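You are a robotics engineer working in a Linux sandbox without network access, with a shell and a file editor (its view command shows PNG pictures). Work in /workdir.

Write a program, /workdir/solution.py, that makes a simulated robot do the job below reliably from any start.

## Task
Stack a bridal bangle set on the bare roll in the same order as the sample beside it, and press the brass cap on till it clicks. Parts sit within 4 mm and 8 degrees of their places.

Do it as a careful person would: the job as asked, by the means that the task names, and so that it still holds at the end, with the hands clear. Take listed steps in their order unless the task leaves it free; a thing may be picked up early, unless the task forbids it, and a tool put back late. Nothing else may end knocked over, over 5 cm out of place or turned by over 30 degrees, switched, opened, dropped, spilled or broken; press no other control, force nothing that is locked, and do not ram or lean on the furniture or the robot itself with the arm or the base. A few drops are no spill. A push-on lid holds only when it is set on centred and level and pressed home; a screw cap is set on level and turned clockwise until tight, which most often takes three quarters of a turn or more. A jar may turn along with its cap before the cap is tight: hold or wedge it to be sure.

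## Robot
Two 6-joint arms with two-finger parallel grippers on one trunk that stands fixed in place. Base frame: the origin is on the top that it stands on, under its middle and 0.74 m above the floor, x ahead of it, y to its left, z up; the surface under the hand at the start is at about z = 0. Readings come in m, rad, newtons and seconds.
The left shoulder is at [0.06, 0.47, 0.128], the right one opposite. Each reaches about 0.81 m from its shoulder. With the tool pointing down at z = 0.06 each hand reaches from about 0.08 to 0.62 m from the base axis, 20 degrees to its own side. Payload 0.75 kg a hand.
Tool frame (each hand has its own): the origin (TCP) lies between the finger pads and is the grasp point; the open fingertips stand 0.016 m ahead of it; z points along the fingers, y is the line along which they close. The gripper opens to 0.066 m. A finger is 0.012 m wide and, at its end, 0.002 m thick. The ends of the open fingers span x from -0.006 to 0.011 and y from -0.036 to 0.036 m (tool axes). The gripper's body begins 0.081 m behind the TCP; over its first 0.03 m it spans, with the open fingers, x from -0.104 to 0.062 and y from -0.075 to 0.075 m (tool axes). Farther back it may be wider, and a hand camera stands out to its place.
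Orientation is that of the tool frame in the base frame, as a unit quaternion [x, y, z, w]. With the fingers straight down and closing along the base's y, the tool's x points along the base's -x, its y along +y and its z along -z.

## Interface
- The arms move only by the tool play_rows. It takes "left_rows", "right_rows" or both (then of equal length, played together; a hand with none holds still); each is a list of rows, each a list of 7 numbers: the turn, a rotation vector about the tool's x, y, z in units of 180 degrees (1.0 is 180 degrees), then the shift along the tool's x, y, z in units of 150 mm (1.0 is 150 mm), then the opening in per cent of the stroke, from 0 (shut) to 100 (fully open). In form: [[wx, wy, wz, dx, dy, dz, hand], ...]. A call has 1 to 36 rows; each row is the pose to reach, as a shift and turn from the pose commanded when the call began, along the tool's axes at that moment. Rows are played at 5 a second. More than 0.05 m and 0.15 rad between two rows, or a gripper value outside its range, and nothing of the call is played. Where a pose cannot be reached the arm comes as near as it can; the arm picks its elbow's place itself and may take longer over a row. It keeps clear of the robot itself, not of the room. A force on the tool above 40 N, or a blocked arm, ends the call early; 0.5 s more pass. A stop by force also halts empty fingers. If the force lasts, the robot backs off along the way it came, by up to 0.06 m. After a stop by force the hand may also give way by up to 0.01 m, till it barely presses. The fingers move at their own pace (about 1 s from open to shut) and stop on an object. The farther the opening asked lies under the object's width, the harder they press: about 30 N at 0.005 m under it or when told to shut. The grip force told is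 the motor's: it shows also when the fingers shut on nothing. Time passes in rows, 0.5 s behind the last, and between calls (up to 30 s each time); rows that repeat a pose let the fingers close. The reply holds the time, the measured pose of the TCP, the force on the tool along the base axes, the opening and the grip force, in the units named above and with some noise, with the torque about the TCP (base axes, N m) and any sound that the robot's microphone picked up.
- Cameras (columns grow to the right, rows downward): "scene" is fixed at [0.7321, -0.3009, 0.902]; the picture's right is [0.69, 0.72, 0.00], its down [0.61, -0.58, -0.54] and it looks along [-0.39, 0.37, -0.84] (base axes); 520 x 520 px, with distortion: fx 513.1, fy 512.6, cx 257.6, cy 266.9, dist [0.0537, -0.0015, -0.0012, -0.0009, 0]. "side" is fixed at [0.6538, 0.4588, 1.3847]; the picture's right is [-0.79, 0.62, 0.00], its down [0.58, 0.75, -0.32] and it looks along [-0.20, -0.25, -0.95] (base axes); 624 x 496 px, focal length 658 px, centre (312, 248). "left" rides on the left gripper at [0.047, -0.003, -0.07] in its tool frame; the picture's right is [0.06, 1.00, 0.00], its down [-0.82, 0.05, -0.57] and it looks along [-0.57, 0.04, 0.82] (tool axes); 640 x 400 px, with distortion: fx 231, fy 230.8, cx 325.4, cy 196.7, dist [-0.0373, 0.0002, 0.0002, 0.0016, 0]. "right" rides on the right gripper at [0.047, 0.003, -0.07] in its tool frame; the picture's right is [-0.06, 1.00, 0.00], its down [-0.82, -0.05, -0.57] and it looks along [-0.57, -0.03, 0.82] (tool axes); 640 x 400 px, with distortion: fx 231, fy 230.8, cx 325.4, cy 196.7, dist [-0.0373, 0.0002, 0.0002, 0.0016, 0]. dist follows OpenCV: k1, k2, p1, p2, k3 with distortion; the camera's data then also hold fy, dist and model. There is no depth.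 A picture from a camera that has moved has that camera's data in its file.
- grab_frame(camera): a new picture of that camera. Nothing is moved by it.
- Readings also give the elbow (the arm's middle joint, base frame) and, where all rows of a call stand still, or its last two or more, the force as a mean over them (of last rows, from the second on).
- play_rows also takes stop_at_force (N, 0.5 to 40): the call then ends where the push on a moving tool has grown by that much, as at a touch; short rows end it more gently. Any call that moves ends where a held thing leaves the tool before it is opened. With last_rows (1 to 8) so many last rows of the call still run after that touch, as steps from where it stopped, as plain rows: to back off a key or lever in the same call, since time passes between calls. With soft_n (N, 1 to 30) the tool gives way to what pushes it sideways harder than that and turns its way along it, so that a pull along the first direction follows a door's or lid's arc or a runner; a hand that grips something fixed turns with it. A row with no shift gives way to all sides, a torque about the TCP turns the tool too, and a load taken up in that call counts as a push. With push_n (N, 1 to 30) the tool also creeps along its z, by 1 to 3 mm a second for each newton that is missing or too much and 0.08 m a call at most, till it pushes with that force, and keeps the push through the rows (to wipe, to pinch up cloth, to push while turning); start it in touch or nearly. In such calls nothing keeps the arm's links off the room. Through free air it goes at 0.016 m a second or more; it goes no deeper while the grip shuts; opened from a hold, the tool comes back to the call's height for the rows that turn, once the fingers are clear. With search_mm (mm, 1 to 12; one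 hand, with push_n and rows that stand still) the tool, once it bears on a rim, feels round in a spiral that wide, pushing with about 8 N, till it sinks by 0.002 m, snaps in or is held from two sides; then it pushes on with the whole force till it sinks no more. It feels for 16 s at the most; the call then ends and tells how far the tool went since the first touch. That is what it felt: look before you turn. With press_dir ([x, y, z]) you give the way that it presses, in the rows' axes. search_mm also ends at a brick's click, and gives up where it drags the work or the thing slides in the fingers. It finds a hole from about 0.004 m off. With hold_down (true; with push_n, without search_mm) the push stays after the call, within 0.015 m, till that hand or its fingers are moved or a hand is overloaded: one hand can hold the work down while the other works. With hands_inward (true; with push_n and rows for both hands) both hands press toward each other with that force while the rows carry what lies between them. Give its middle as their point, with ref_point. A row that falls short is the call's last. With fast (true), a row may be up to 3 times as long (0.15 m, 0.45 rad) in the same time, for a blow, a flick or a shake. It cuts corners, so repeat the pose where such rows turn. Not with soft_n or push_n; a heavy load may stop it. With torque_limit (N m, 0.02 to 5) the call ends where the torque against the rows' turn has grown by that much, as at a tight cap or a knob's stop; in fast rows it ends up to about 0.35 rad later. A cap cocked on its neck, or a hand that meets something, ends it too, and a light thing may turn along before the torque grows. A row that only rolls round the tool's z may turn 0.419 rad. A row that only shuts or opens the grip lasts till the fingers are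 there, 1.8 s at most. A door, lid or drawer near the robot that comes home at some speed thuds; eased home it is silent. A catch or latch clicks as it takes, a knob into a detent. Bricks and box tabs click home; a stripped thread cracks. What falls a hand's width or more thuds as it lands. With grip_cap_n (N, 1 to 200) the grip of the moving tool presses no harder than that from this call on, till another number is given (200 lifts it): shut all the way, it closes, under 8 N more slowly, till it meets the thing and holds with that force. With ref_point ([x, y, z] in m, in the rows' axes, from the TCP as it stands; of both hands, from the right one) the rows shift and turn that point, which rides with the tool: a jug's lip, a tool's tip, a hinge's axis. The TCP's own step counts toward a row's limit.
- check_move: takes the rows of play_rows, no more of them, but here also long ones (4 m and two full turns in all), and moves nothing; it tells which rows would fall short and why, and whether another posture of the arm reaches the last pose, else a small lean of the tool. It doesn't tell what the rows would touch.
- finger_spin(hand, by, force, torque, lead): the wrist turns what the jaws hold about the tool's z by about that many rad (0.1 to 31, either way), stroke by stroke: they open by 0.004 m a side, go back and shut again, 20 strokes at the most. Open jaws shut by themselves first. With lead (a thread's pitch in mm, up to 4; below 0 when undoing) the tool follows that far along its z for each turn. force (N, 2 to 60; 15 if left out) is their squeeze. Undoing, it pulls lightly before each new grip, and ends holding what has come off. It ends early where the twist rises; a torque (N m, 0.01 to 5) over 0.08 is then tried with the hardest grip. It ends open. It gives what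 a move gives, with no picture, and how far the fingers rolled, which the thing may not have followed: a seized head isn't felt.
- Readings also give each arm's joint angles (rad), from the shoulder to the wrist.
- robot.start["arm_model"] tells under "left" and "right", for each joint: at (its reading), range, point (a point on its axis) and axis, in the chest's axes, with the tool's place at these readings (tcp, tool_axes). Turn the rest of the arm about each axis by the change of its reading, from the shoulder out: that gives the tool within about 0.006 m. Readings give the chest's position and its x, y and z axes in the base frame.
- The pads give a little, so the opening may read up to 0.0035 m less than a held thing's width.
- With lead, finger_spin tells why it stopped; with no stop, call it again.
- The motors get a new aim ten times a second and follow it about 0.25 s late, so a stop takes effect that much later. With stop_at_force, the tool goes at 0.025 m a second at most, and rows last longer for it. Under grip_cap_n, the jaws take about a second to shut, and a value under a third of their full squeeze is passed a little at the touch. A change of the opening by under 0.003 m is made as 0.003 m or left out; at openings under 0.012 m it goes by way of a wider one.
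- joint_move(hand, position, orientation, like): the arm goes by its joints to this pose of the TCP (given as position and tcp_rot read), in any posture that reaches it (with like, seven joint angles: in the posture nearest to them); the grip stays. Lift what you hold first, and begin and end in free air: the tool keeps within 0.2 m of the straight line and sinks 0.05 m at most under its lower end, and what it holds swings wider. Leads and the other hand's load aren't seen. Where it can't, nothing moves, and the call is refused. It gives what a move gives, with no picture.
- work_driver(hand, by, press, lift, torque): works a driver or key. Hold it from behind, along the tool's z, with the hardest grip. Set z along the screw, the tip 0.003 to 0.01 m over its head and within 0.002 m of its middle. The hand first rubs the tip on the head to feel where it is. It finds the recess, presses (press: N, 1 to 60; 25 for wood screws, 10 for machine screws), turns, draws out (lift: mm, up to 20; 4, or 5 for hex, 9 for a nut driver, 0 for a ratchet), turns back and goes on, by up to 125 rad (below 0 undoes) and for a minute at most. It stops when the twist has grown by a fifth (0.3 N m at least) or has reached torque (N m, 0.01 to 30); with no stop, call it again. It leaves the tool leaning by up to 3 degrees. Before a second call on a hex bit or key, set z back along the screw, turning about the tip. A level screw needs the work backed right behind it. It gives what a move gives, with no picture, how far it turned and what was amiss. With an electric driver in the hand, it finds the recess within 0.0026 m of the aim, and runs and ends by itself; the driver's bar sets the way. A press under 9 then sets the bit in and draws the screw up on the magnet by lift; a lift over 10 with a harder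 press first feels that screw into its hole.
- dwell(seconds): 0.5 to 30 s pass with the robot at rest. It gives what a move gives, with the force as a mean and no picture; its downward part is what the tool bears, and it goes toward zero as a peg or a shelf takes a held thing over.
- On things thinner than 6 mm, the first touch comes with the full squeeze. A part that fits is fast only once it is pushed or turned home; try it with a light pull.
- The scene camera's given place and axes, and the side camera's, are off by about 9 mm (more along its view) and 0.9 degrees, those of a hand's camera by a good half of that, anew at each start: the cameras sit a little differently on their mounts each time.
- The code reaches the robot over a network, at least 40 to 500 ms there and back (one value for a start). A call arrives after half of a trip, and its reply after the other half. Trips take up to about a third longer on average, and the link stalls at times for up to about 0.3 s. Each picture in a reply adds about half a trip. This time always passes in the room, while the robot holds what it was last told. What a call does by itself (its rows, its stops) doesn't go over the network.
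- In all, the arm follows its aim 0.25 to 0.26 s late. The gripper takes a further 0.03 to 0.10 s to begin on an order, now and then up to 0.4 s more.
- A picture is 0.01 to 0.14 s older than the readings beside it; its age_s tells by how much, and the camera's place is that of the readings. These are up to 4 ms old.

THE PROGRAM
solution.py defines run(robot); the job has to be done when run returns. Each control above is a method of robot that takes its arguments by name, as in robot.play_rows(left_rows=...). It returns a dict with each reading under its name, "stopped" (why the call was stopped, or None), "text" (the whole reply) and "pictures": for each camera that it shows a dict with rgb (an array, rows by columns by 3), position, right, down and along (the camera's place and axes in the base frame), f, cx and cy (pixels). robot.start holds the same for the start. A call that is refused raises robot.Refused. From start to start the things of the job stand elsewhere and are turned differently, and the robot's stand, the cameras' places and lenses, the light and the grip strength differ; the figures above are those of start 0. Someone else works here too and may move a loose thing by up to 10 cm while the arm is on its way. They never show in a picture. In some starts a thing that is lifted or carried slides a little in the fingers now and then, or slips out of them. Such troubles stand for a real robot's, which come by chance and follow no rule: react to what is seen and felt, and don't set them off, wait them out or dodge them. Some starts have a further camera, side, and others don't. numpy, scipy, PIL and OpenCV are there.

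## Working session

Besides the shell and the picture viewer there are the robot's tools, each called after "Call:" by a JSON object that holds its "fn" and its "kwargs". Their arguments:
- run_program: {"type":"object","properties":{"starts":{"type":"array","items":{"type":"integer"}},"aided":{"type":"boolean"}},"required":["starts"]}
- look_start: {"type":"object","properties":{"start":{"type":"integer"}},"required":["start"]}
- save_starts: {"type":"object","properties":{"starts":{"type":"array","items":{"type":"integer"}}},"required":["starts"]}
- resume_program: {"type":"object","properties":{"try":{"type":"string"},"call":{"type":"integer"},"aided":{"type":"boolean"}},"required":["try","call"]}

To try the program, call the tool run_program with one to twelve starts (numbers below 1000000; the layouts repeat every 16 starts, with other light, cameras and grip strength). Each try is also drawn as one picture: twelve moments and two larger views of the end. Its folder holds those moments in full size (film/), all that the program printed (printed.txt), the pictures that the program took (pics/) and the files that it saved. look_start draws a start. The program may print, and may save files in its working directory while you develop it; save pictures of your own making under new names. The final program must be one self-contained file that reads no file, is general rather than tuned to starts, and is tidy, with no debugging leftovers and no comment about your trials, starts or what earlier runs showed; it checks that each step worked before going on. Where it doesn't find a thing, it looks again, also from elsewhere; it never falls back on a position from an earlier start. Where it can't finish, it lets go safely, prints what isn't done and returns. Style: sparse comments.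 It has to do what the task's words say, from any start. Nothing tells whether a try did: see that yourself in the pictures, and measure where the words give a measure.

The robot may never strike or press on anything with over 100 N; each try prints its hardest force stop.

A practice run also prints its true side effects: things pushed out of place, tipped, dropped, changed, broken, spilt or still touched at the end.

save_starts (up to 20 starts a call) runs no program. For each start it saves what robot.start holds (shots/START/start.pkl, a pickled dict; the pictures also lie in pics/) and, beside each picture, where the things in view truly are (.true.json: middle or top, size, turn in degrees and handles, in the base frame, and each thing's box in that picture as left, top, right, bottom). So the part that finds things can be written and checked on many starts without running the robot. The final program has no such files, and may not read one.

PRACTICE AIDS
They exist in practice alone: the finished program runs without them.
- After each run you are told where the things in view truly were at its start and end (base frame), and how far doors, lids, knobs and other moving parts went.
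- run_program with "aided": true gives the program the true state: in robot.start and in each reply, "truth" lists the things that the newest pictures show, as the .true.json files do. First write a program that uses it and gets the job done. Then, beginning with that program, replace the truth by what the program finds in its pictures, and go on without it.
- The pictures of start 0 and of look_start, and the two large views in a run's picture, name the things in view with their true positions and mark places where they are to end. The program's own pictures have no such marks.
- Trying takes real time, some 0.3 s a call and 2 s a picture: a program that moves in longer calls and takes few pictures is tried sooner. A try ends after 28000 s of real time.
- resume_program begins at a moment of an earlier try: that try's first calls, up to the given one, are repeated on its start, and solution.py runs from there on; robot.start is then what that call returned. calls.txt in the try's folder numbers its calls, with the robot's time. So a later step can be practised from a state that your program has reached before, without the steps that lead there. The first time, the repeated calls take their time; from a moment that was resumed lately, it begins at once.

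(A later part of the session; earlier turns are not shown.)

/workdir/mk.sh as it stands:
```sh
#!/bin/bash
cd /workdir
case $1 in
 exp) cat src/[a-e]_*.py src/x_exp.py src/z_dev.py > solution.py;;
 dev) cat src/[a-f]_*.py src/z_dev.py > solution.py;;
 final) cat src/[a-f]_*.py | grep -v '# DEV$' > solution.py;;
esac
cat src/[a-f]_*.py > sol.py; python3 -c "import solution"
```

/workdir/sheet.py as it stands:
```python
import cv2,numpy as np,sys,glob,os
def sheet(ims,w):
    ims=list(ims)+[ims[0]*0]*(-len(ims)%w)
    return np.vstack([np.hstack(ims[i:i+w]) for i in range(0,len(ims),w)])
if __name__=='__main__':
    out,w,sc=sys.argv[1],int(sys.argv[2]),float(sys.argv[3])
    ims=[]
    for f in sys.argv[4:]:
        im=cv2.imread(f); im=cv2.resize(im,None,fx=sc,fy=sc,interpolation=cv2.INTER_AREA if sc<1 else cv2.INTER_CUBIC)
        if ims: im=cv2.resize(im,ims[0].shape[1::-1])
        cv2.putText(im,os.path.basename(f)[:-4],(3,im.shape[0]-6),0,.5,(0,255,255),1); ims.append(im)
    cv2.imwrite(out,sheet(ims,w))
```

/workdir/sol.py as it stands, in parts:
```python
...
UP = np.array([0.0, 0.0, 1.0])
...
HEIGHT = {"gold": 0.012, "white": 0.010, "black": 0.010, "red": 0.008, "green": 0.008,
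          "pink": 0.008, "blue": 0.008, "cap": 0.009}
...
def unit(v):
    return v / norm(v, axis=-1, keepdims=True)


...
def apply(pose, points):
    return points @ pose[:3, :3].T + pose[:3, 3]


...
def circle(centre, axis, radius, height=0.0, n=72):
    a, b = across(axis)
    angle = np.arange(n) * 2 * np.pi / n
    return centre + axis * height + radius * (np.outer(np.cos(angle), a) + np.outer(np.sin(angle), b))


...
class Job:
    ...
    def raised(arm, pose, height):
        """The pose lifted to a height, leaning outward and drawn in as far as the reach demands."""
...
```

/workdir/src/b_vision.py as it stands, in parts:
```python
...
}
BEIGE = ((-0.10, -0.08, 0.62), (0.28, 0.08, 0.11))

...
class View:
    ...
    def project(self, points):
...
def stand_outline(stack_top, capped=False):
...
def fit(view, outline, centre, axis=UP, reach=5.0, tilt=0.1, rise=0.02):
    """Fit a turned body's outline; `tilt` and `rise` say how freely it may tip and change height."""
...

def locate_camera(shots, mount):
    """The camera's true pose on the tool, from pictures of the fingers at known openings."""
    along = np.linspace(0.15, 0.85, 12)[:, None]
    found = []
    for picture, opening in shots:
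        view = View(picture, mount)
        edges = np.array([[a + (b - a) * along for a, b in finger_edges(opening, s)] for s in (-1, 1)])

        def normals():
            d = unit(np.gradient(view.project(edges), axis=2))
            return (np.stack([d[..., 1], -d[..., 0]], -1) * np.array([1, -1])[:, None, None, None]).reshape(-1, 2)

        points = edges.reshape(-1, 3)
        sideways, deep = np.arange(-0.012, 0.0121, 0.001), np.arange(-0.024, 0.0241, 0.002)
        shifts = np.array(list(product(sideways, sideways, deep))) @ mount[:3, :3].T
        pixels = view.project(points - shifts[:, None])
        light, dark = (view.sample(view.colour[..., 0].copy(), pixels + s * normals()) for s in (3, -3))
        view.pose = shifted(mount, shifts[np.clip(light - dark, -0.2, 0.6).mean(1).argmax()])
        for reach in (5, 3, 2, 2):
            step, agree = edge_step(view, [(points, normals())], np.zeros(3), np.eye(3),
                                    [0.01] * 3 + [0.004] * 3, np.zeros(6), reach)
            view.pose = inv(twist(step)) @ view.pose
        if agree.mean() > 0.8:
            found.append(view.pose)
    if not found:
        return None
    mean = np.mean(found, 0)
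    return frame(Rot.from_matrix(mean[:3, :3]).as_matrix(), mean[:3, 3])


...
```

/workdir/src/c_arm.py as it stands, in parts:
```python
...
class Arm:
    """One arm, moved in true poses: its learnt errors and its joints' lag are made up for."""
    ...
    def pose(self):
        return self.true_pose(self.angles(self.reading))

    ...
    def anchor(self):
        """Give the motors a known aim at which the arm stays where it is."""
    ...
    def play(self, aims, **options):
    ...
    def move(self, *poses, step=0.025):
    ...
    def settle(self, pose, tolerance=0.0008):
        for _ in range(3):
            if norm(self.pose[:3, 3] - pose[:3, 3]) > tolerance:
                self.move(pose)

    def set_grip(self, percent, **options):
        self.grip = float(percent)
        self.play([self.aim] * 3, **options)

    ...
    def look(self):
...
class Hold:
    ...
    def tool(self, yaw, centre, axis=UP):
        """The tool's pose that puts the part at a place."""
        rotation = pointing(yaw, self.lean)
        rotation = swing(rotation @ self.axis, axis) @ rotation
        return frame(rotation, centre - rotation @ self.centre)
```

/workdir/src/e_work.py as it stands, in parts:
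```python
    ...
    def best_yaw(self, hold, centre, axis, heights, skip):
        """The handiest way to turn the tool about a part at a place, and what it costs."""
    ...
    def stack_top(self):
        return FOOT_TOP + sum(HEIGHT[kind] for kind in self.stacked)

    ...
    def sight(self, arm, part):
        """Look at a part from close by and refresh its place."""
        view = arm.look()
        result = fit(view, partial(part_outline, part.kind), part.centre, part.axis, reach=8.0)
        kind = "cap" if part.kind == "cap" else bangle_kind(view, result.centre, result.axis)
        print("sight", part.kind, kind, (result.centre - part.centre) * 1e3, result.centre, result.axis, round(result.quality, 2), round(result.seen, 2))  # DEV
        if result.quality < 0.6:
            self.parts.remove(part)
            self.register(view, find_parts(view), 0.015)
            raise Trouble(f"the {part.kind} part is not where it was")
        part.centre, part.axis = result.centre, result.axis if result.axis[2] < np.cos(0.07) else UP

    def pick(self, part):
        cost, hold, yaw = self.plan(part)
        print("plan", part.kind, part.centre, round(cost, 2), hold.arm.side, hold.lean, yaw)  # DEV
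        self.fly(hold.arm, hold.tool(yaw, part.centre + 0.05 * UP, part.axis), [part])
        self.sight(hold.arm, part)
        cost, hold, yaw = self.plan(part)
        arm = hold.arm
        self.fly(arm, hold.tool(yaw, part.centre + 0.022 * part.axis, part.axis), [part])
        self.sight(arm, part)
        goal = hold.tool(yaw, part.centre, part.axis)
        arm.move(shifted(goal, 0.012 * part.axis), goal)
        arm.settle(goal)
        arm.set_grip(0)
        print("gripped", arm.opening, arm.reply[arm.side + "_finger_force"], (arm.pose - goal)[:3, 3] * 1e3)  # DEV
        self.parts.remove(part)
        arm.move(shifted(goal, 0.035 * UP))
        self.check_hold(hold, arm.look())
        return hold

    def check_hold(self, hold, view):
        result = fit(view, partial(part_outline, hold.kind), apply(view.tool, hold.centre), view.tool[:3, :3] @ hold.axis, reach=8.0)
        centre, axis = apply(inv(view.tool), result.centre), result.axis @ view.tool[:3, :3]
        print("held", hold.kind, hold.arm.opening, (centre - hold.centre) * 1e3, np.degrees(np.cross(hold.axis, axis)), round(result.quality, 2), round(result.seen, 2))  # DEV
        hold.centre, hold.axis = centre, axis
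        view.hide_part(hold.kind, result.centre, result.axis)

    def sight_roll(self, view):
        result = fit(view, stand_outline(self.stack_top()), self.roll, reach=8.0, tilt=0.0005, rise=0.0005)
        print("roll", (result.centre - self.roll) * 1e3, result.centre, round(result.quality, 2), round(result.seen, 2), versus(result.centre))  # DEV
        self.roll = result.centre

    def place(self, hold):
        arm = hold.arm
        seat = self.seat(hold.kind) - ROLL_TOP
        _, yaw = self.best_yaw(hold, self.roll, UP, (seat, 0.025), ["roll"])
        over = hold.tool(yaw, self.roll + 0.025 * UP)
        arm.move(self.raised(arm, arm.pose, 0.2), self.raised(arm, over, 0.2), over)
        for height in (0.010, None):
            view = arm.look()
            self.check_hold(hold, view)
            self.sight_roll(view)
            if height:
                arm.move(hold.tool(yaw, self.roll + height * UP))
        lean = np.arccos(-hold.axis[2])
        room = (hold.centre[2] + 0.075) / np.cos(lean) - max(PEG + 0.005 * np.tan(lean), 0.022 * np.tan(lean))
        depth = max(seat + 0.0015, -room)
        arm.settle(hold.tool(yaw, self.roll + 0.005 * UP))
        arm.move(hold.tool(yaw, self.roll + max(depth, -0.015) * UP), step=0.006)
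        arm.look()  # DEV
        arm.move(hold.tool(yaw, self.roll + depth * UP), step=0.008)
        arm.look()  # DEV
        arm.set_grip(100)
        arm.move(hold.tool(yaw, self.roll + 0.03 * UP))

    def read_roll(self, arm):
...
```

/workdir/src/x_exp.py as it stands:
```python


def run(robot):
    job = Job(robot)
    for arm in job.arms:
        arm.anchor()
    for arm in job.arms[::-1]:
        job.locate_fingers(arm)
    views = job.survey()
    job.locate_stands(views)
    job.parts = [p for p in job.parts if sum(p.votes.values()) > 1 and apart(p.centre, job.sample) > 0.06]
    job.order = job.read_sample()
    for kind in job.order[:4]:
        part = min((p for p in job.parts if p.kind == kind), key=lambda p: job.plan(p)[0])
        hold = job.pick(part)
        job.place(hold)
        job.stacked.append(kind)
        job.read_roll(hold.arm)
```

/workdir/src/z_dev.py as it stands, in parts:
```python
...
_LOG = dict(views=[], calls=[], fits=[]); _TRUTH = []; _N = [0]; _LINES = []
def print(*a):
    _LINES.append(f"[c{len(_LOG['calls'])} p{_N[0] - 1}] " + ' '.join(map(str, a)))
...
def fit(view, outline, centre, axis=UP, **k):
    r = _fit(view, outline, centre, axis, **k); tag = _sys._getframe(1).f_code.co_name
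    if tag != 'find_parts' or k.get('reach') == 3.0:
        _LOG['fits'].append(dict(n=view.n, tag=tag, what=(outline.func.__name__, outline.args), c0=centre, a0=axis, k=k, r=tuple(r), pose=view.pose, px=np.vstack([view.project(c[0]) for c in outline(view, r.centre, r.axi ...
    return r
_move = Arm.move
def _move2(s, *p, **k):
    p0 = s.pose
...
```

View /workdir/v/o.png

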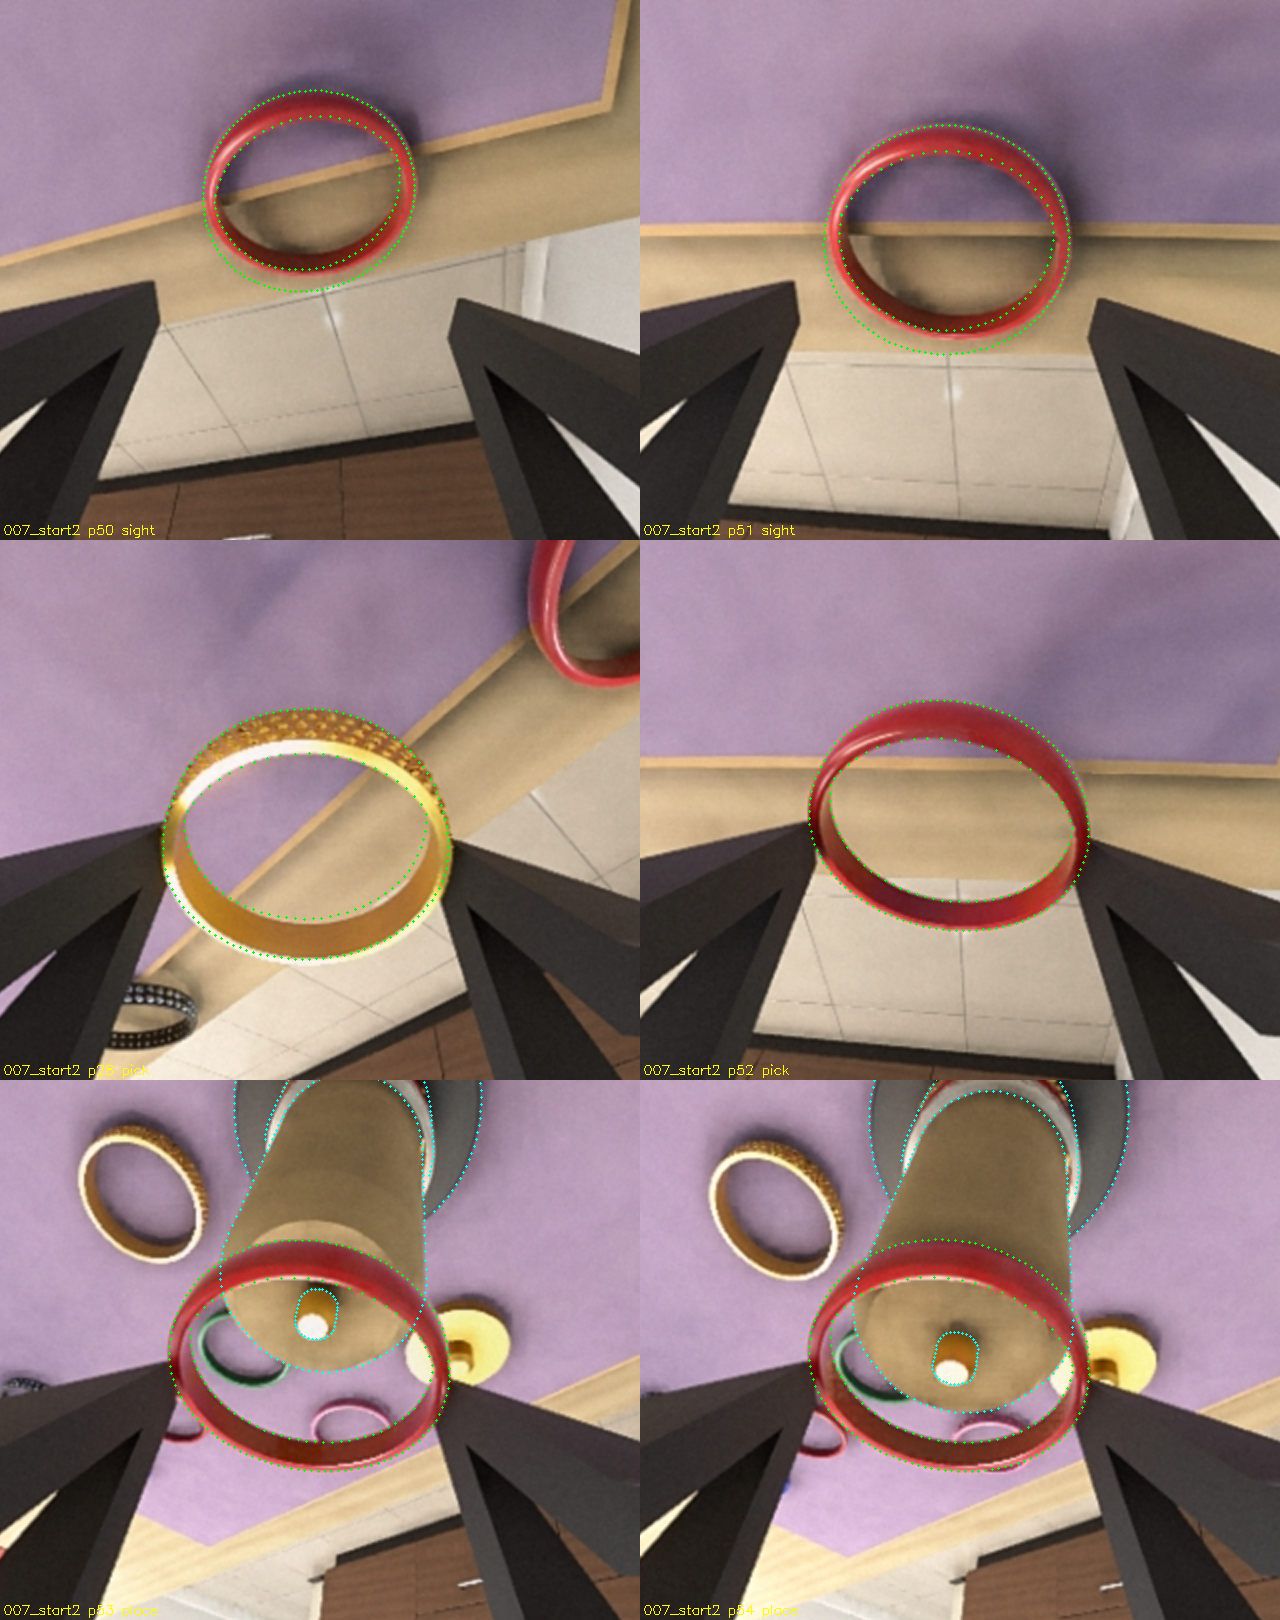

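```bash
cd /workdir && python3 - <<'EOF'
p='src/b_vision.py'; s=open(p).read()
s=s.replace("BEIGE = ((-0.10, -0.08, 0.62), (0.28, 0.08, 0.11))","BEIGE = ((-0.35, 0.02, 0.70), (0.35, 0.10, 0.13))")
s=s.replace('''def locate_camera(''','''def best_fit(view, outline, guesses, **freedom):
    """Fit from one guess (centre, axis) after another, until one agrees well."""
    results = []
    for centre, axis in guesses:
        results.append(fit(view, outline, centre, axis, reach=8.0, **freedom))
        if results[-1].quality > 0.9 and results[-1].seen > 0.3:
            break
    return max(results, key=lambda r: r.quality * (r.seen > 0.3))


def fit_part(view, kind, centre, axis):
    ways = circle(0, axis, 1, n=4)
    guesses = [(centre, axis)] + [(centre + 0.004 * way, axis) for way in ways]
    guesses += [(centre, unit(axis + tilt * way)) for tilt in (0.15, 0.32) for way in ways]
    return best_fit(view, partial(part_outline, kind), guesses)


def fit_stand(view, outline, top):
    guesses = [(top, UP)] + [(place, UP) for place in circle(top, UP, 0.005, n=4)]
    return best_fit(view, outline, guesses, tilt=0.0005, rise=0.0005)


def locate_camera(''')
open(p,'w').write(s)
p='src/e_work.py'; s=open(p).read()
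s=s.replace("fit(view, partial(part_outline, part.kind), part.centre, part.axis, reach=8.0)","fit_part(view, part.kind, part.centre, part.axis)")
s=s.replace("fit(view, partial(part_outline, hold.kind), apply(view.tool, hold.centre), view.tool[:3, :3] @ hold.axis, reach=8.0)","fit_part(view, hold.kind, apply(view.tool, hold.centre), view.tool[:3, :3] @ hold.axis)")
s=s.replace("fit(view, stand_outline(self.stack_top()), self.roll, reach=8.0, tilt=0.0005, rise=0.0005)","fit_stand(view, stand_outline(self.stack_top()), self.roll)")
s=s.replace("hold.centre[2] + 0.075","hold.centre[2] + 0.067")
s=s.replace('''        goal = hold.tool(yaw, part.centre, part.axis)
''','''        goal = hold.tool(yaw, part.centre, part.axis)
        if part.kind == "cap":
            arm.set_grip(50)
''')
s+='''
    def fit_cap(self, hold):
        arm = hold.arm
        seat = HEIGHT["cap"] / 2
        _, yaw = self.best_yaw(hold, self.roll, UP, (seat, 0.05), ["roll"])
        over = hold.tool(yaw, self.roll + 0.055 * UP)
        arm.move(self.raised(arm, arm.pose, 0.2), self.raised(arm, over, 0.2), over)
        for height in (0.018, None):
            view = arm.look()
            self.check_hold(hold, view)
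            self.sight_roll(view)
            if height:
                arm.move(hold.tool(yaw, self.roll + height * UP))
        def where(): print("cap at", (apply(arm.pose, hold.centre) - self.roll - seat * UP) * 1e3, arm.reply[arm.side + "_wrist_force"])
        arm.settle(hold.tool(yaw, self.roll + 0.015 * UP), 0.0006); where()
        arm.move(hold.tool(yaw, self.roll + 0.009 * UP), step=0.002); where()
        arm.look()
        for force in (10, 20, 30):
            try:
                arm.play([arm.aim] * 12, push_n=force, press_dir=(-UP @ arm.pose[:3, :3]).tolist()); where()
                arm.anchor()
            except Trouble as e: print(e)
            where()
            self.check_hold(hold, arm.look()); where()
        arm.set_grip(100)
        arm.move(hold.tool(yaw, self.roll + 0.04 * UP))
        arm.look()
'''
open(p,'w').write(s)
p='src/z_dev.py'; s=open(p).read()
s=s.replace("if tag != 'find_parts' or k.get('reach') == 3.0:","if tag != 'best_fit' and (tag != 'find_parts' or k.get('reach') == 3.0):")
s=s.replace("_move = Arm.move\n","""_best_fit = best_fit
def best_fit(view, outline, guesses, **k):
    r = _best_fit(view, outline, guesses, **k)
    _LOG['fits'].append(dict(n=view.n, tag=_sys._getframe(2).f_code.co_name, what=(outline.func.__name__, outline.args), c0=guesses[0][0], a0=guesses[0][1], k=k, r=tuple(r), pose=view.pose, px=np.vstack([view.project(c[0]) for c in outline(view, r.centre, r.axis)]).astype(np.float32)))
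    return r
_move = Arm.move
""")
open(p,'w').write(s)
p='src/x_exp.py'; s=open(p).read()
s=s[:s.index("    job.order =")]+'''    hold = job.pick(next(p for p in job.parts if p.kind == "cap"))
    job.fit_cap(hold)
    job.read_roll(hold.arm)
'''
open(p,'w').write(s)
EOF
./mk.sh exp; grep -n "cap" dump.txt | cut -c1-150 | head -20
```

```text
6:   brass roll cap [0.45, 0.185, 0.021] [0.057, 0.055, 0.023] -95.0 [0.009, 0.032] 
22:   brass roll cap [0.479, 0.04, 0.021] [0.057, 0.055, 0.023] -7.0 [0.009, 0.032] 
39:   brass roll cap [0.442, -0.058, 0.021] [0.057, 0.055, 0.023] 168.0 [0.009, 0.032] 
56:   brass roll cap [0.412, 0.103, 0.021] [0.057, 0.055, 0.023] -90.0 [0.009, 0.032] 
73:   brass roll cap [0.46, 0.003, 0.021] [0.057, 0.055, 0.023] -91.0 [0.009, 0.032] 
90:   brass roll cap [0.506, 0.091, 0.021] [0.057, 0.055, 0.023] 17.0 [0.009, 0.032] 
107:   brass roll cap [0.459, 0.054, 0.021] [0.057, 0.055, 0.023] -92.0 [0.009, 0.032] 
124:   brass roll cap [0.516, 0.032, 0.019] [0.057, 0.055, 0.023] 71.0 [-0.002, 0.04] 
142:   brass roll cap [0.421, 0.099, 0.021] [0.057, 0.055, 0.023] -114.0 [0.009, 0.032] 
159:   brass roll cap [0.42, 0.119, 0.021] [0.057, 0.055, 0.023] 64.0 [0.009, 0.032] 
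175:   brass roll cap [0.487, 0.186, 0.021] [0.057, 0.055, 0.023] -72.0 [0.009, 0.032] 
193:   brass roll cap [0.429, 0.066, 0.021] [0.057, 0.055, 0.023] -158.0 [0.009, 0.032] 
210:   brass roll cap [0.476, 0.086, 0.021] [0.057, 0.055, 0.023] -67.0 [0.009, 0.032] 
227:   brass roll cap [0.521, 0.091, 0.02] [0.057, 0.055, 0.023] -84.0 [-0.001, 0.041] 
243:   brass roll cap [0.503, 0.068, 0.021] [0.057, 0.055, 0.023] 118.0 [0.009, 0.032] 
260:   brass roll cap [0.464, 0.039, 0.021] [0.057, 0.055, 0.023] -107.0 [0.009, 0.032] 
```

Call:
{"fn": "run_program", "kwargs": {"starts": [0,7,13]}}

```text
start 0: the program ran to its end; ended at 186 s after 87 calls; force stops 0; side effects: none; picture: runs/008_start0/film.png
truly, at the start (base frame, m): bare bangle roll middle [0.335, 0.148, 0.078], turned 90.0 degrees; beaded gold bangle middle [0.279, 0.018, 0.015], turned 90.0 degrees; red bangle middle [0.532, 0.494, 0.013], turned 98.0 degrees; carved white bangle middle [0.497, -0.181, 0.014], turned 125.0 degrees; red bangle middle [0.377, 0.278, 0.013], turned 90.0 degrees; green bangle middle [0.354, 0.003, 0.013], turned 175.0 degrees; studded black bangle middle [0.496, 0.273, 0.014], turned 3.0 degrees; studded black bangle middle [0.279, -0.08, 0.014], turned 90.0 degrees; green bangle middle [0.377, 0.376, 0.013], turned 90.0 degrees; red bangle middle [0.377, -0.08, 0.013], turned 90.0 degrees; carved white bangle middle [0.377, 0.493, 0.014], turned -61.0 degrees; red bangle middle [0.459, -0.069, 0.013], turned -164.0 degrees; beaded gold bangle middle [0.515, 0.385, 0.015], turned -13.0 degrees; brass roll cap middle [0.45, 0.185, 0.021], turned -95.0 degrees; sample bangle set middle [0.26, 0.308, 0.085], turned 90.0 degrees; blue bangle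 middle [0.377, -0.178, 0.013], turned 90.0 degrees
truly, at the end (base frame, m): bare bangle roll middle [0.336, 0.147, 0.078], turned 90.0 degrees; beaded gold bangle middle [0.279, 0.017, 0.015], turned 90.0 degrees; red bangle middle [0.533, 0.494, 0.013], turned 98.0 degrees; carved white bangle middle [0.497, -0.181, 0.014], turned 125.0 degrees; red bangle middle [0.377, 0.277, 0.013], turned 90.0 degrees; green bangle middle [0.354, 0.002, 0.013], turned 175.0 degrees; studded black bangle middle [0.496, 0.273, 0.014], turned 3.0 degrees; studded black bangle middle [0.279, -0.081, 0.014], turned 90.0 degrees; green bangle middle [0.377, 0.375, 0.013], turned 90.0 degrees; red bangle middle [0.377, -0.081, 0.013], turned 90.0 degrees; carved white bangle middle [0.378, 0.492, 0.014], turned -61.0 degrees; red bangle middle [0.459, -0.069, 0.013], turned -164.0 degrees; beaded gold bangle middle [0.515, 0.385, 0.015], turned -13.0 degrees; brass roll cap middle [0.336, 0.147, 0.15], turned -111.0 degrees; sample bangle set middle [0.26, 0.308, 0.085], turned 90.0 degrees; purple work board middle [0.365, 0.147, 0.005], turned 90.0 degrees
[c87 p34] stack [] 1.0683842411895748
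[c87 p34] real 146 cpu 15

start 7: the program ran to its end; ended at 183 s after 87 calls; force stops 0; side effects: none; picture: runs/008_start7/film.png
truly, at the start (base frame, m): bare bangle roll middle [0.321, -0.028, 0.078], turned -42.0 degrees; beaded gold bangle middle [0.264, -0.143, 0.015], turned 94.0 degrees; red bangle middle [0.505, 0.289, 0.01], turned 99.0 degrees; carved white bangle middle [0.531, -0.322, 0.014], turned 19.0 degrees; red bangle middle [0.394, 0.115, 0.013], turned -33.0 degrees; green bangle middle [0.362, -0.136, 0.013], turned 94.0 degrees; studded black bangle middle [0.5, 0.141, 0.014], turned -174.0 degrees; studded black bangle middle [0.271, -0.241, 0.014], turned 94.0 degrees; green bangle middle [0.359, 0.257, 0.013], turned -177.0 degrees; red bangle middle [0.368, -0.234, 0.013], turned 94.0 degrees; carved white bangle middle [0.355, 0.407, 0.014], turned 151.0 degrees; red bangle middle [0.466, -0.228, 0.013], turned 94.0 degrees; beaded gold bangle middle [0.435, 0.227, 0.015], turned 94.0 degrees; brass roll cap middle [0.516, 0.032, 0.019], turned 71.0 degrees; sample bangle set middle [0.226, 0.145, 0.085], turned 94.0 degrees; pink bangle middle [0.46, -0.13, 0.013], turned 94.0 degrees
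truly, at the end (base frame, m): bare bangle roll middle [0.321, -0.03, 0.078], turned -41.0 degrees; beaded gold bangle middle [0.264, -0.143, 0.015], turned 94.0 degrees; red bangle middle [0.505, 0.289, 0.01], turned 99.0 degrees; carved white bangle middle [0.531, -0.323, 0.014], turned 19.0 degrees; red bangle middle [0.394, 0.115, 0.013], turned -33.0 degrees; green bangle middle [0.362, -0.137, 0.013], turned 94.0 degrees; studded black bangle middle [0.501, 0.14, 0.014], turned -174.0 degrees; studded black bangle middle [0.271, -0.241, 0.014], turned 94.0 degrees; green bangle middle [0.359, 0.257, 0.013], turned -177.0 degrees; red bangle middle [0.369, -0.234, 0.013], turned 94.0 degrees; carved white bangle middle [0.355, 0.407, 0.014], turned 151.0 degrees; red bangle middle [0.466, -0.228, 0.013], turned 94.0 degrees; beaded gold bangle middle [0.436, 0.227, 0.015], turned 94.0 degrees; brass roll cap middle [0.321, -0.03, 0.15], turned 53.0 degrees; purple work board middle [0.341, -0.008, 0.005], turned 94.0 degrees; sample bangle set middle [0.226, 0.145, 0.085], turned 94.0 degrees
[c87 p34] stack [] 0.7674284934942905
[c87 p34] real 148 cpu 15

start 13: the program ran to its end; ended at 180 s after 87 calls; force stops 0; side effects: none; picture: runs/008_start13/film.png
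truly, at the start (base frame, m): bare bangle roll middle [0.312, 0.097, 0.078], turned 67.0 degrees; beaded gold bangle middle [0.257, -0.011, 0.015], turned 87.0 degrees; red bangle middle [0.501, 0.482, 0.013], turned 48.0 degrees; carved white bangle middle [0.515, -0.205, 0.011], turned -169.0 degrees; red bangle middle [0.361, 0.236, 0.013], turned 174.0 degrees; green bangle middle [0.358, -0.03, 0.013], turned 175.0 degrees; studded black bangle middle [0.453, 0.194, 0.014], turned -45.0 degrees; studded black bangle middle [0.275, -0.091, 0.014], turned -178.0 degrees; green bangle middle [0.372, 0.342, 0.013], turned 87.0 degrees; red bangle middle [0.35, -0.113, 0.013], turned 87.0 degrees; carved white bangle middle [0.351, 0.475, 0.014], turned 118.0 degrees; red bangle middle [0.515, -0.102, 0.012], turned -84.0 degrees; beaded gold bangle middle [0.527, 0.344, 0.015], turned -103.0 degrees; brass roll cap middle [0.521, 0.091, 0.02], turned -84.0 degrees; sample bangle set middle [0.252, 0.28, 0.085], turned 87.0 degrees; blue bangle middle [0.345, -0.211, 0.013], turned 87.0 degrees
truly, at the end (base frame, m): bare bangle roll middle [0.314, 0.095, 0.078], turned 65.0 degrees; beaded gold bangle middle [0.257, -0.011, 0.015], turned 87.0 degrees; red bangle middle [0.501, 0.482, 0.013], turned 48.0 degrees; carved white bangle middle [0.515, -0.205, 0.011], turned -169.0 degrees; red bangle middle [0.361, 0.236, 0.013], turned 174.0 degrees; green bangle middle [0.358, -0.03, 0.013], turned 175.0 degrees; studded black bangle middle [0.453, 0.194, 0.014], turned -45.0 degrees; studded black bangle middle [0.275, -0.091, 0.014], turned -178.0 degrees; green bangle middle [0.372, 0.342, 0.013], turned 87.0 degrees; red bangle middle [0.35, -0.114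, 0.013], turned 87.0 degrees; carved white bangle middle [0.352, 0.475, 0.014], turned 118.0 degrees; red bangle middle [0.515, -0.103, 0.012], turned -84.0 degrees; beaded gold bangle middle [0.527, 0.344, 0.015], turned -103.0 degrees; brass roll cap middle [0.314, 0.095, 0.15], turned -113.0 degrees; sample bangle set middle [0.252, 0.28, 0.085], turned 87.0 degrees; purple work board middle [0.349, 0.115, 0.005], turned 87.0 degrees
[c87 p34] stack [] 1.0518635976430093
[c87 p34] real 143 cpu 16
```

```bash
cd /workdir && for s in 0 7 13; do cut -c1-250 runs/008_start$s/dev.txt; done; python3 dv.py 008_start7 3 1.5 170,0,490,300 24-29 32-34
```

```text
[c53 p23] plan cap [0.4454 0.188  0.0139] 0.02 left 0.0 -0.6319245676887109
[c56 p24] sight cap cap [-1.5774  0.4041  0.4863] [0.4438 0.1884 0.0144] [ 0.0447 -0.0327  0.9985] 0.98 1.0
[c58 p25] sight cap cap [ 0.5226 -0.2145 -0.2491] [0.4444 0.1882 0.0141] [ 0.0677 -0.037   0.997 ] 0.91 1.0
[c62 p25] gripped 0.0168 29.8 [-0.239   0.0644  1.19  ]
[c64 p26] held cap 0.0168 [ 0.0947 -0.0431  0.1952] [ 0.4182 -0.4651 -0.    ] 0.93 0.7
[c66 p27] held cap 0.0168 [ 0.1003  0.1068 -1.2862] [7.1533 2.7547 0.0782] 0.88 0.69
[c66 p27] roll [ 0.4209  0.277  -0.0719] [0.3298 0.1498 0.1374] 0.96 0.48 
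[c68 p28] held cap 0.0168 [ 0.1658 -0.0629  2.3517] [-8.3913  8.9461  1.5323] 0.95 0.71
[c68 p28] roll [-0.1619  0.1327 -0.1513] [0.3296 0.1499 0.1373] 0.97 0.5 
[c71 p28] cap at [0.0023 0.2546 9.5734] [1.1, 0.4, 3.9]
[c72 p28] cap at [-0.8504  0.2312  7.078 ] [2.0, -1.2, 7.2]
[c74 p29] cap at [ 1.7846 -2.4637  2.0659] [4.0, -4.6, 13.0]
[c75 p29] cap at [ 1.8804 -2.3677  2.3661] [-0.7, 0.0, 2.9]
[c76 p30] held cap 0.0168 [ 3.5911 -0.0006 -0.861 ] [ 0.2913  0.1554 -0.0613] 0.93 0.73
[c76 p30] cap at [-0.4882  0.4647  2.4333] [-0.7, 0.0, 2.9]
[c77 p30] NOTE play_rows None ['heard: snap']
[c77 p30] cap at [ 1.2908 -1.6031  0.6085] [-2.7, 2.8, 23.1]
[c78 p30] cap at [ 1.2152 -1.2516  0.9169] [0.9, -0.5, 2.2]
[c79 p31] held cap 0.0168 [ 0.9147  0.0297 -0.9599] [ 0.1819  3.4414 -0.0791] 0.93 0.73
[c79 p31] cap at [ 0.5188 -0.3595  1.6083] [0.9, -0.5, 2.2]
[c80 p31] cap at [ 4.9277 -5.3878  2.3759] [-2.6, 4.6, 34.1]
[c81 p31] cap at [ 5.2275 -5.0015  2.8715] [-0.1, -0.2, 3.7]
[c82 p32] held cap 0.0168 [ 0.9492 -0.0455 -0.8053] [ 0.3278  4.5713 -0.1282] 0.94 0.72
[c82 p32] cap at [ 4.4491 -4.1399  3.3224] [-0.1, -0.2, 3.7]
[c87 p34] roll [-0.177  -0.7217  0.0324] [0.3294 0.1492 0.1373] 0.85 1.0 
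[c87 p34] stack [] 1.0683842411895748
[c87 p34] real 146 cpu 15
[c53 p23] plan cap [0.5118 0.0303 0.0124] 0.42 left 0.4 -0.7719679101992971
[c56 p24] sight cap cap [-0.7373  1.3807 -0.3449] [0.511  0.0317 0.0121] [0.2583 0.023  0.9658] 0.96 1.0
[c58 p25] sight cap cap [-0.1684 -0.0051 -0.2618] [0.5109 0.0317 0.0118] [0.2604 0.0235 0.9652] 0.97 1.0
[c64 p25] gripped 0.0167 33.6 [ 0.5858 -1.009   3.3158]
[c66 p26] held cap 0.0167 [1.9014 0.3309 2.7598] [-0.9168 -0.9124  0.5748] 0.98 0.82
[c68 p27] held cap 0.0167 [-0.0167  0.0347 -0.0128] [-0.2689  0.0772  0.161 ] 0.97 0.81
[c68 p27] roll [-0.5999  0.6189 -0.9953] [ 0.3179 -0.0287  0.1365] 1.0 0.23 
[c70 p28] held cap 0.0167 [ 0.0026 -0.0142 -0.0062] [ 0.0467 -0.2211 -0.022 ] 0.98 0.81
[c70 p28] roll [ 0.4615 -0.1593  0.0262] [ 0.3184 -0.0289  0.1365] 0.98 0.17 
[c71 p28] cap at [ 0.1516 -0.3589 10.59  ] [4.8, -7.3, 2.1]
[c72 p28] cap at [ 0.2605 -0.3351  2.2933] [1.5, -1.7, 6.1]
[c74 p29] cap at [ 0.959  -1.6703  1.3528] [0.6, 1.3, 11.5]
[c75 p29] cap at [ 1.2514 -1.5409  1.6623] [-0.8, 2.1, 2.9]
[c76 p30] held cap 0.0165 [ 0.5205 -0.1296 -0.3185] [ 0.4885  2.8278 -0.3713] 0.94 0.82
[c76 p30] cap at [ 0.8591 -1.0558  1.6616] [-0.8, 2.1, 2.9]
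[c77 p30] NOTE play_rows None ['heard: snap']
[c77 p30] cap at [ 3.2912 -7.3944 -1.8729] [-0.3, 1.1, 19.8]
[c78 p30] cap at [ 3.5403 -7.4142 -1.5732] [0.5, 1.7, -1.3]
[c79 p31] held cap 0.0167 [-0.0796  0.0901 -4.4116] [-0.3621  3.2714  0.1925] 0.93 0.81
[c79 p31] cap at [ 2.5433 -5.0973  2.0481] [0.5, 1.7, -1.3]
[c80 p31] cap at [  7.7317 -16.9876   3.1962] [0.5, 0.4, 30.9]
[c81 p31] cap at [  7.7281 -16.8695   3.6028] [-0.5, 1.5, -3.1]
[c82 p32] held cap 0.0165 [ 1.477  -0.0774 -2.4923] [ 0.1746 10.8426 -0.4027] 0.98 0.84
[c82 p32] cap at [  6.4246 -14.4208   4.4416] [-0.5, 1.5, -3.1]
[c87 p34] roll [ 0.7362 -1.2996 -0.1109] [ 0.3191 -0.0302  0.1364] 0.83 1.0 
[c87 p34] stack [] 0.7674284934942905
[c87 p34] real 148 cpu 15
[c53 p23] plan cap [0.5156 0.0896 0.0134] 0.26 left 0.24 -0.6955639998910601
[c56 p24] sight cap cap [-1.2888  1.4677 -0.0504] [0.5143 0.0911 0.0134] [ 0.3082 -0.0067  0.9513] 0.96 1.0
[c58 p25] sight cap cap [-0.3536 -0.1352  0.0016] [0.5139 0.091  0.0134] [ 0.313  -0.0096  0.9497] 0.95 1.0
[c63 p25] gripped 0.0165 32.8 [ 0.019   0.6041 -0.5722]
[c65 p26] held cap 0.0165 [-0.6042  0.0421 -0.1551] [-0.1071 -1.2432  0.0558] 0.95 0.75
[c67 p27] held cap 0.0165 [-0.0697 -0.0457 -0.2232] [-0.0719 -0.143   0.0358] 0.96 0.75
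[c67 p27] roll [ 1.361   2.1793 -0.5643] [0.3073 0.0967 0.1369] 1.0 0.24 
[c69 p28] held cap 0.0165 [ 0.0432 -0.0041  0.0926] [ 0.3259 -0.3634 -0.1584] 0.95 0.75
[c69 p28] roll [-0.0394  0.1025 -0.1543] [0.3073 0.0968 0.1368] 1.0 0.21 
[c71 p28] cap at [-0.3412  0.0132 10.3798] [-2.5, 1.4, 0.8]
[c72 p28] cap at [0.3059 0.2586 7.0888] [0.7, -0.1, 6.0]
[c74 p29] cap at [ 1.2664 -1.4882  3.1616] [-1.4, 1.4, 14.2]
[c75 p29] cap at [ 0.9224 -0.977   3.5636] [-2.8, 2.7, 4.1]
[c76 p30] held cap 0.0165 [ 0.708  -0.0042 -0.2259] [-0.0416  3.7006  0.0316] 0.95 0.75
[c76 p30] cap at [ 0.5143 -0.367   3.4466] [-2.8, 2.7, 4.1]
[c77 p30] NOTE play_rows None ['heard: snap']
[c77 p30] cap at [ 3.1937 -5.2787  3.0762] [-2.1, 3.5, 22.3]
[c78 p30] cap at [ 3.261  -5.1702  3.1815] [0.2, 0.8, 3.1]
[c79 p31] held cap 0.0165 [ 0.3475 -0.0011 -0.4507] [ 0.0359  1.6684 -0.0166] 0.94 0.77
[c79 p31] cap at [ 2.9679 -4.7314  3.3947] [0.2, 0.8, 3.1]
[c80 p31] cap at [  9.6138 -14.7065   5.4825] [0.5, 1.8, 35.3]
[c81 p31] cap at [  9.7409 -14.5203   5.7741] [0.2, 0.5, 1.0]
[c82 p32] held cap 0.0165 [ 1.7398  0.0848 -1.3405] [-0.3709 10.2582  0.2551] 0.99 0.79
[c82 p32] cap at [  8.6004 -12.6422   5.8304] [0.2, 0.5, 1.0]
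[c87 p34] roll [ 1.3728 -1.5702  0.2714] [0.3086 0.0952 0.1371] 0.85 1.0 
[c87 p34] stack [] 1.0518635976430093
[c87 p34] real 143 cpu 16
```

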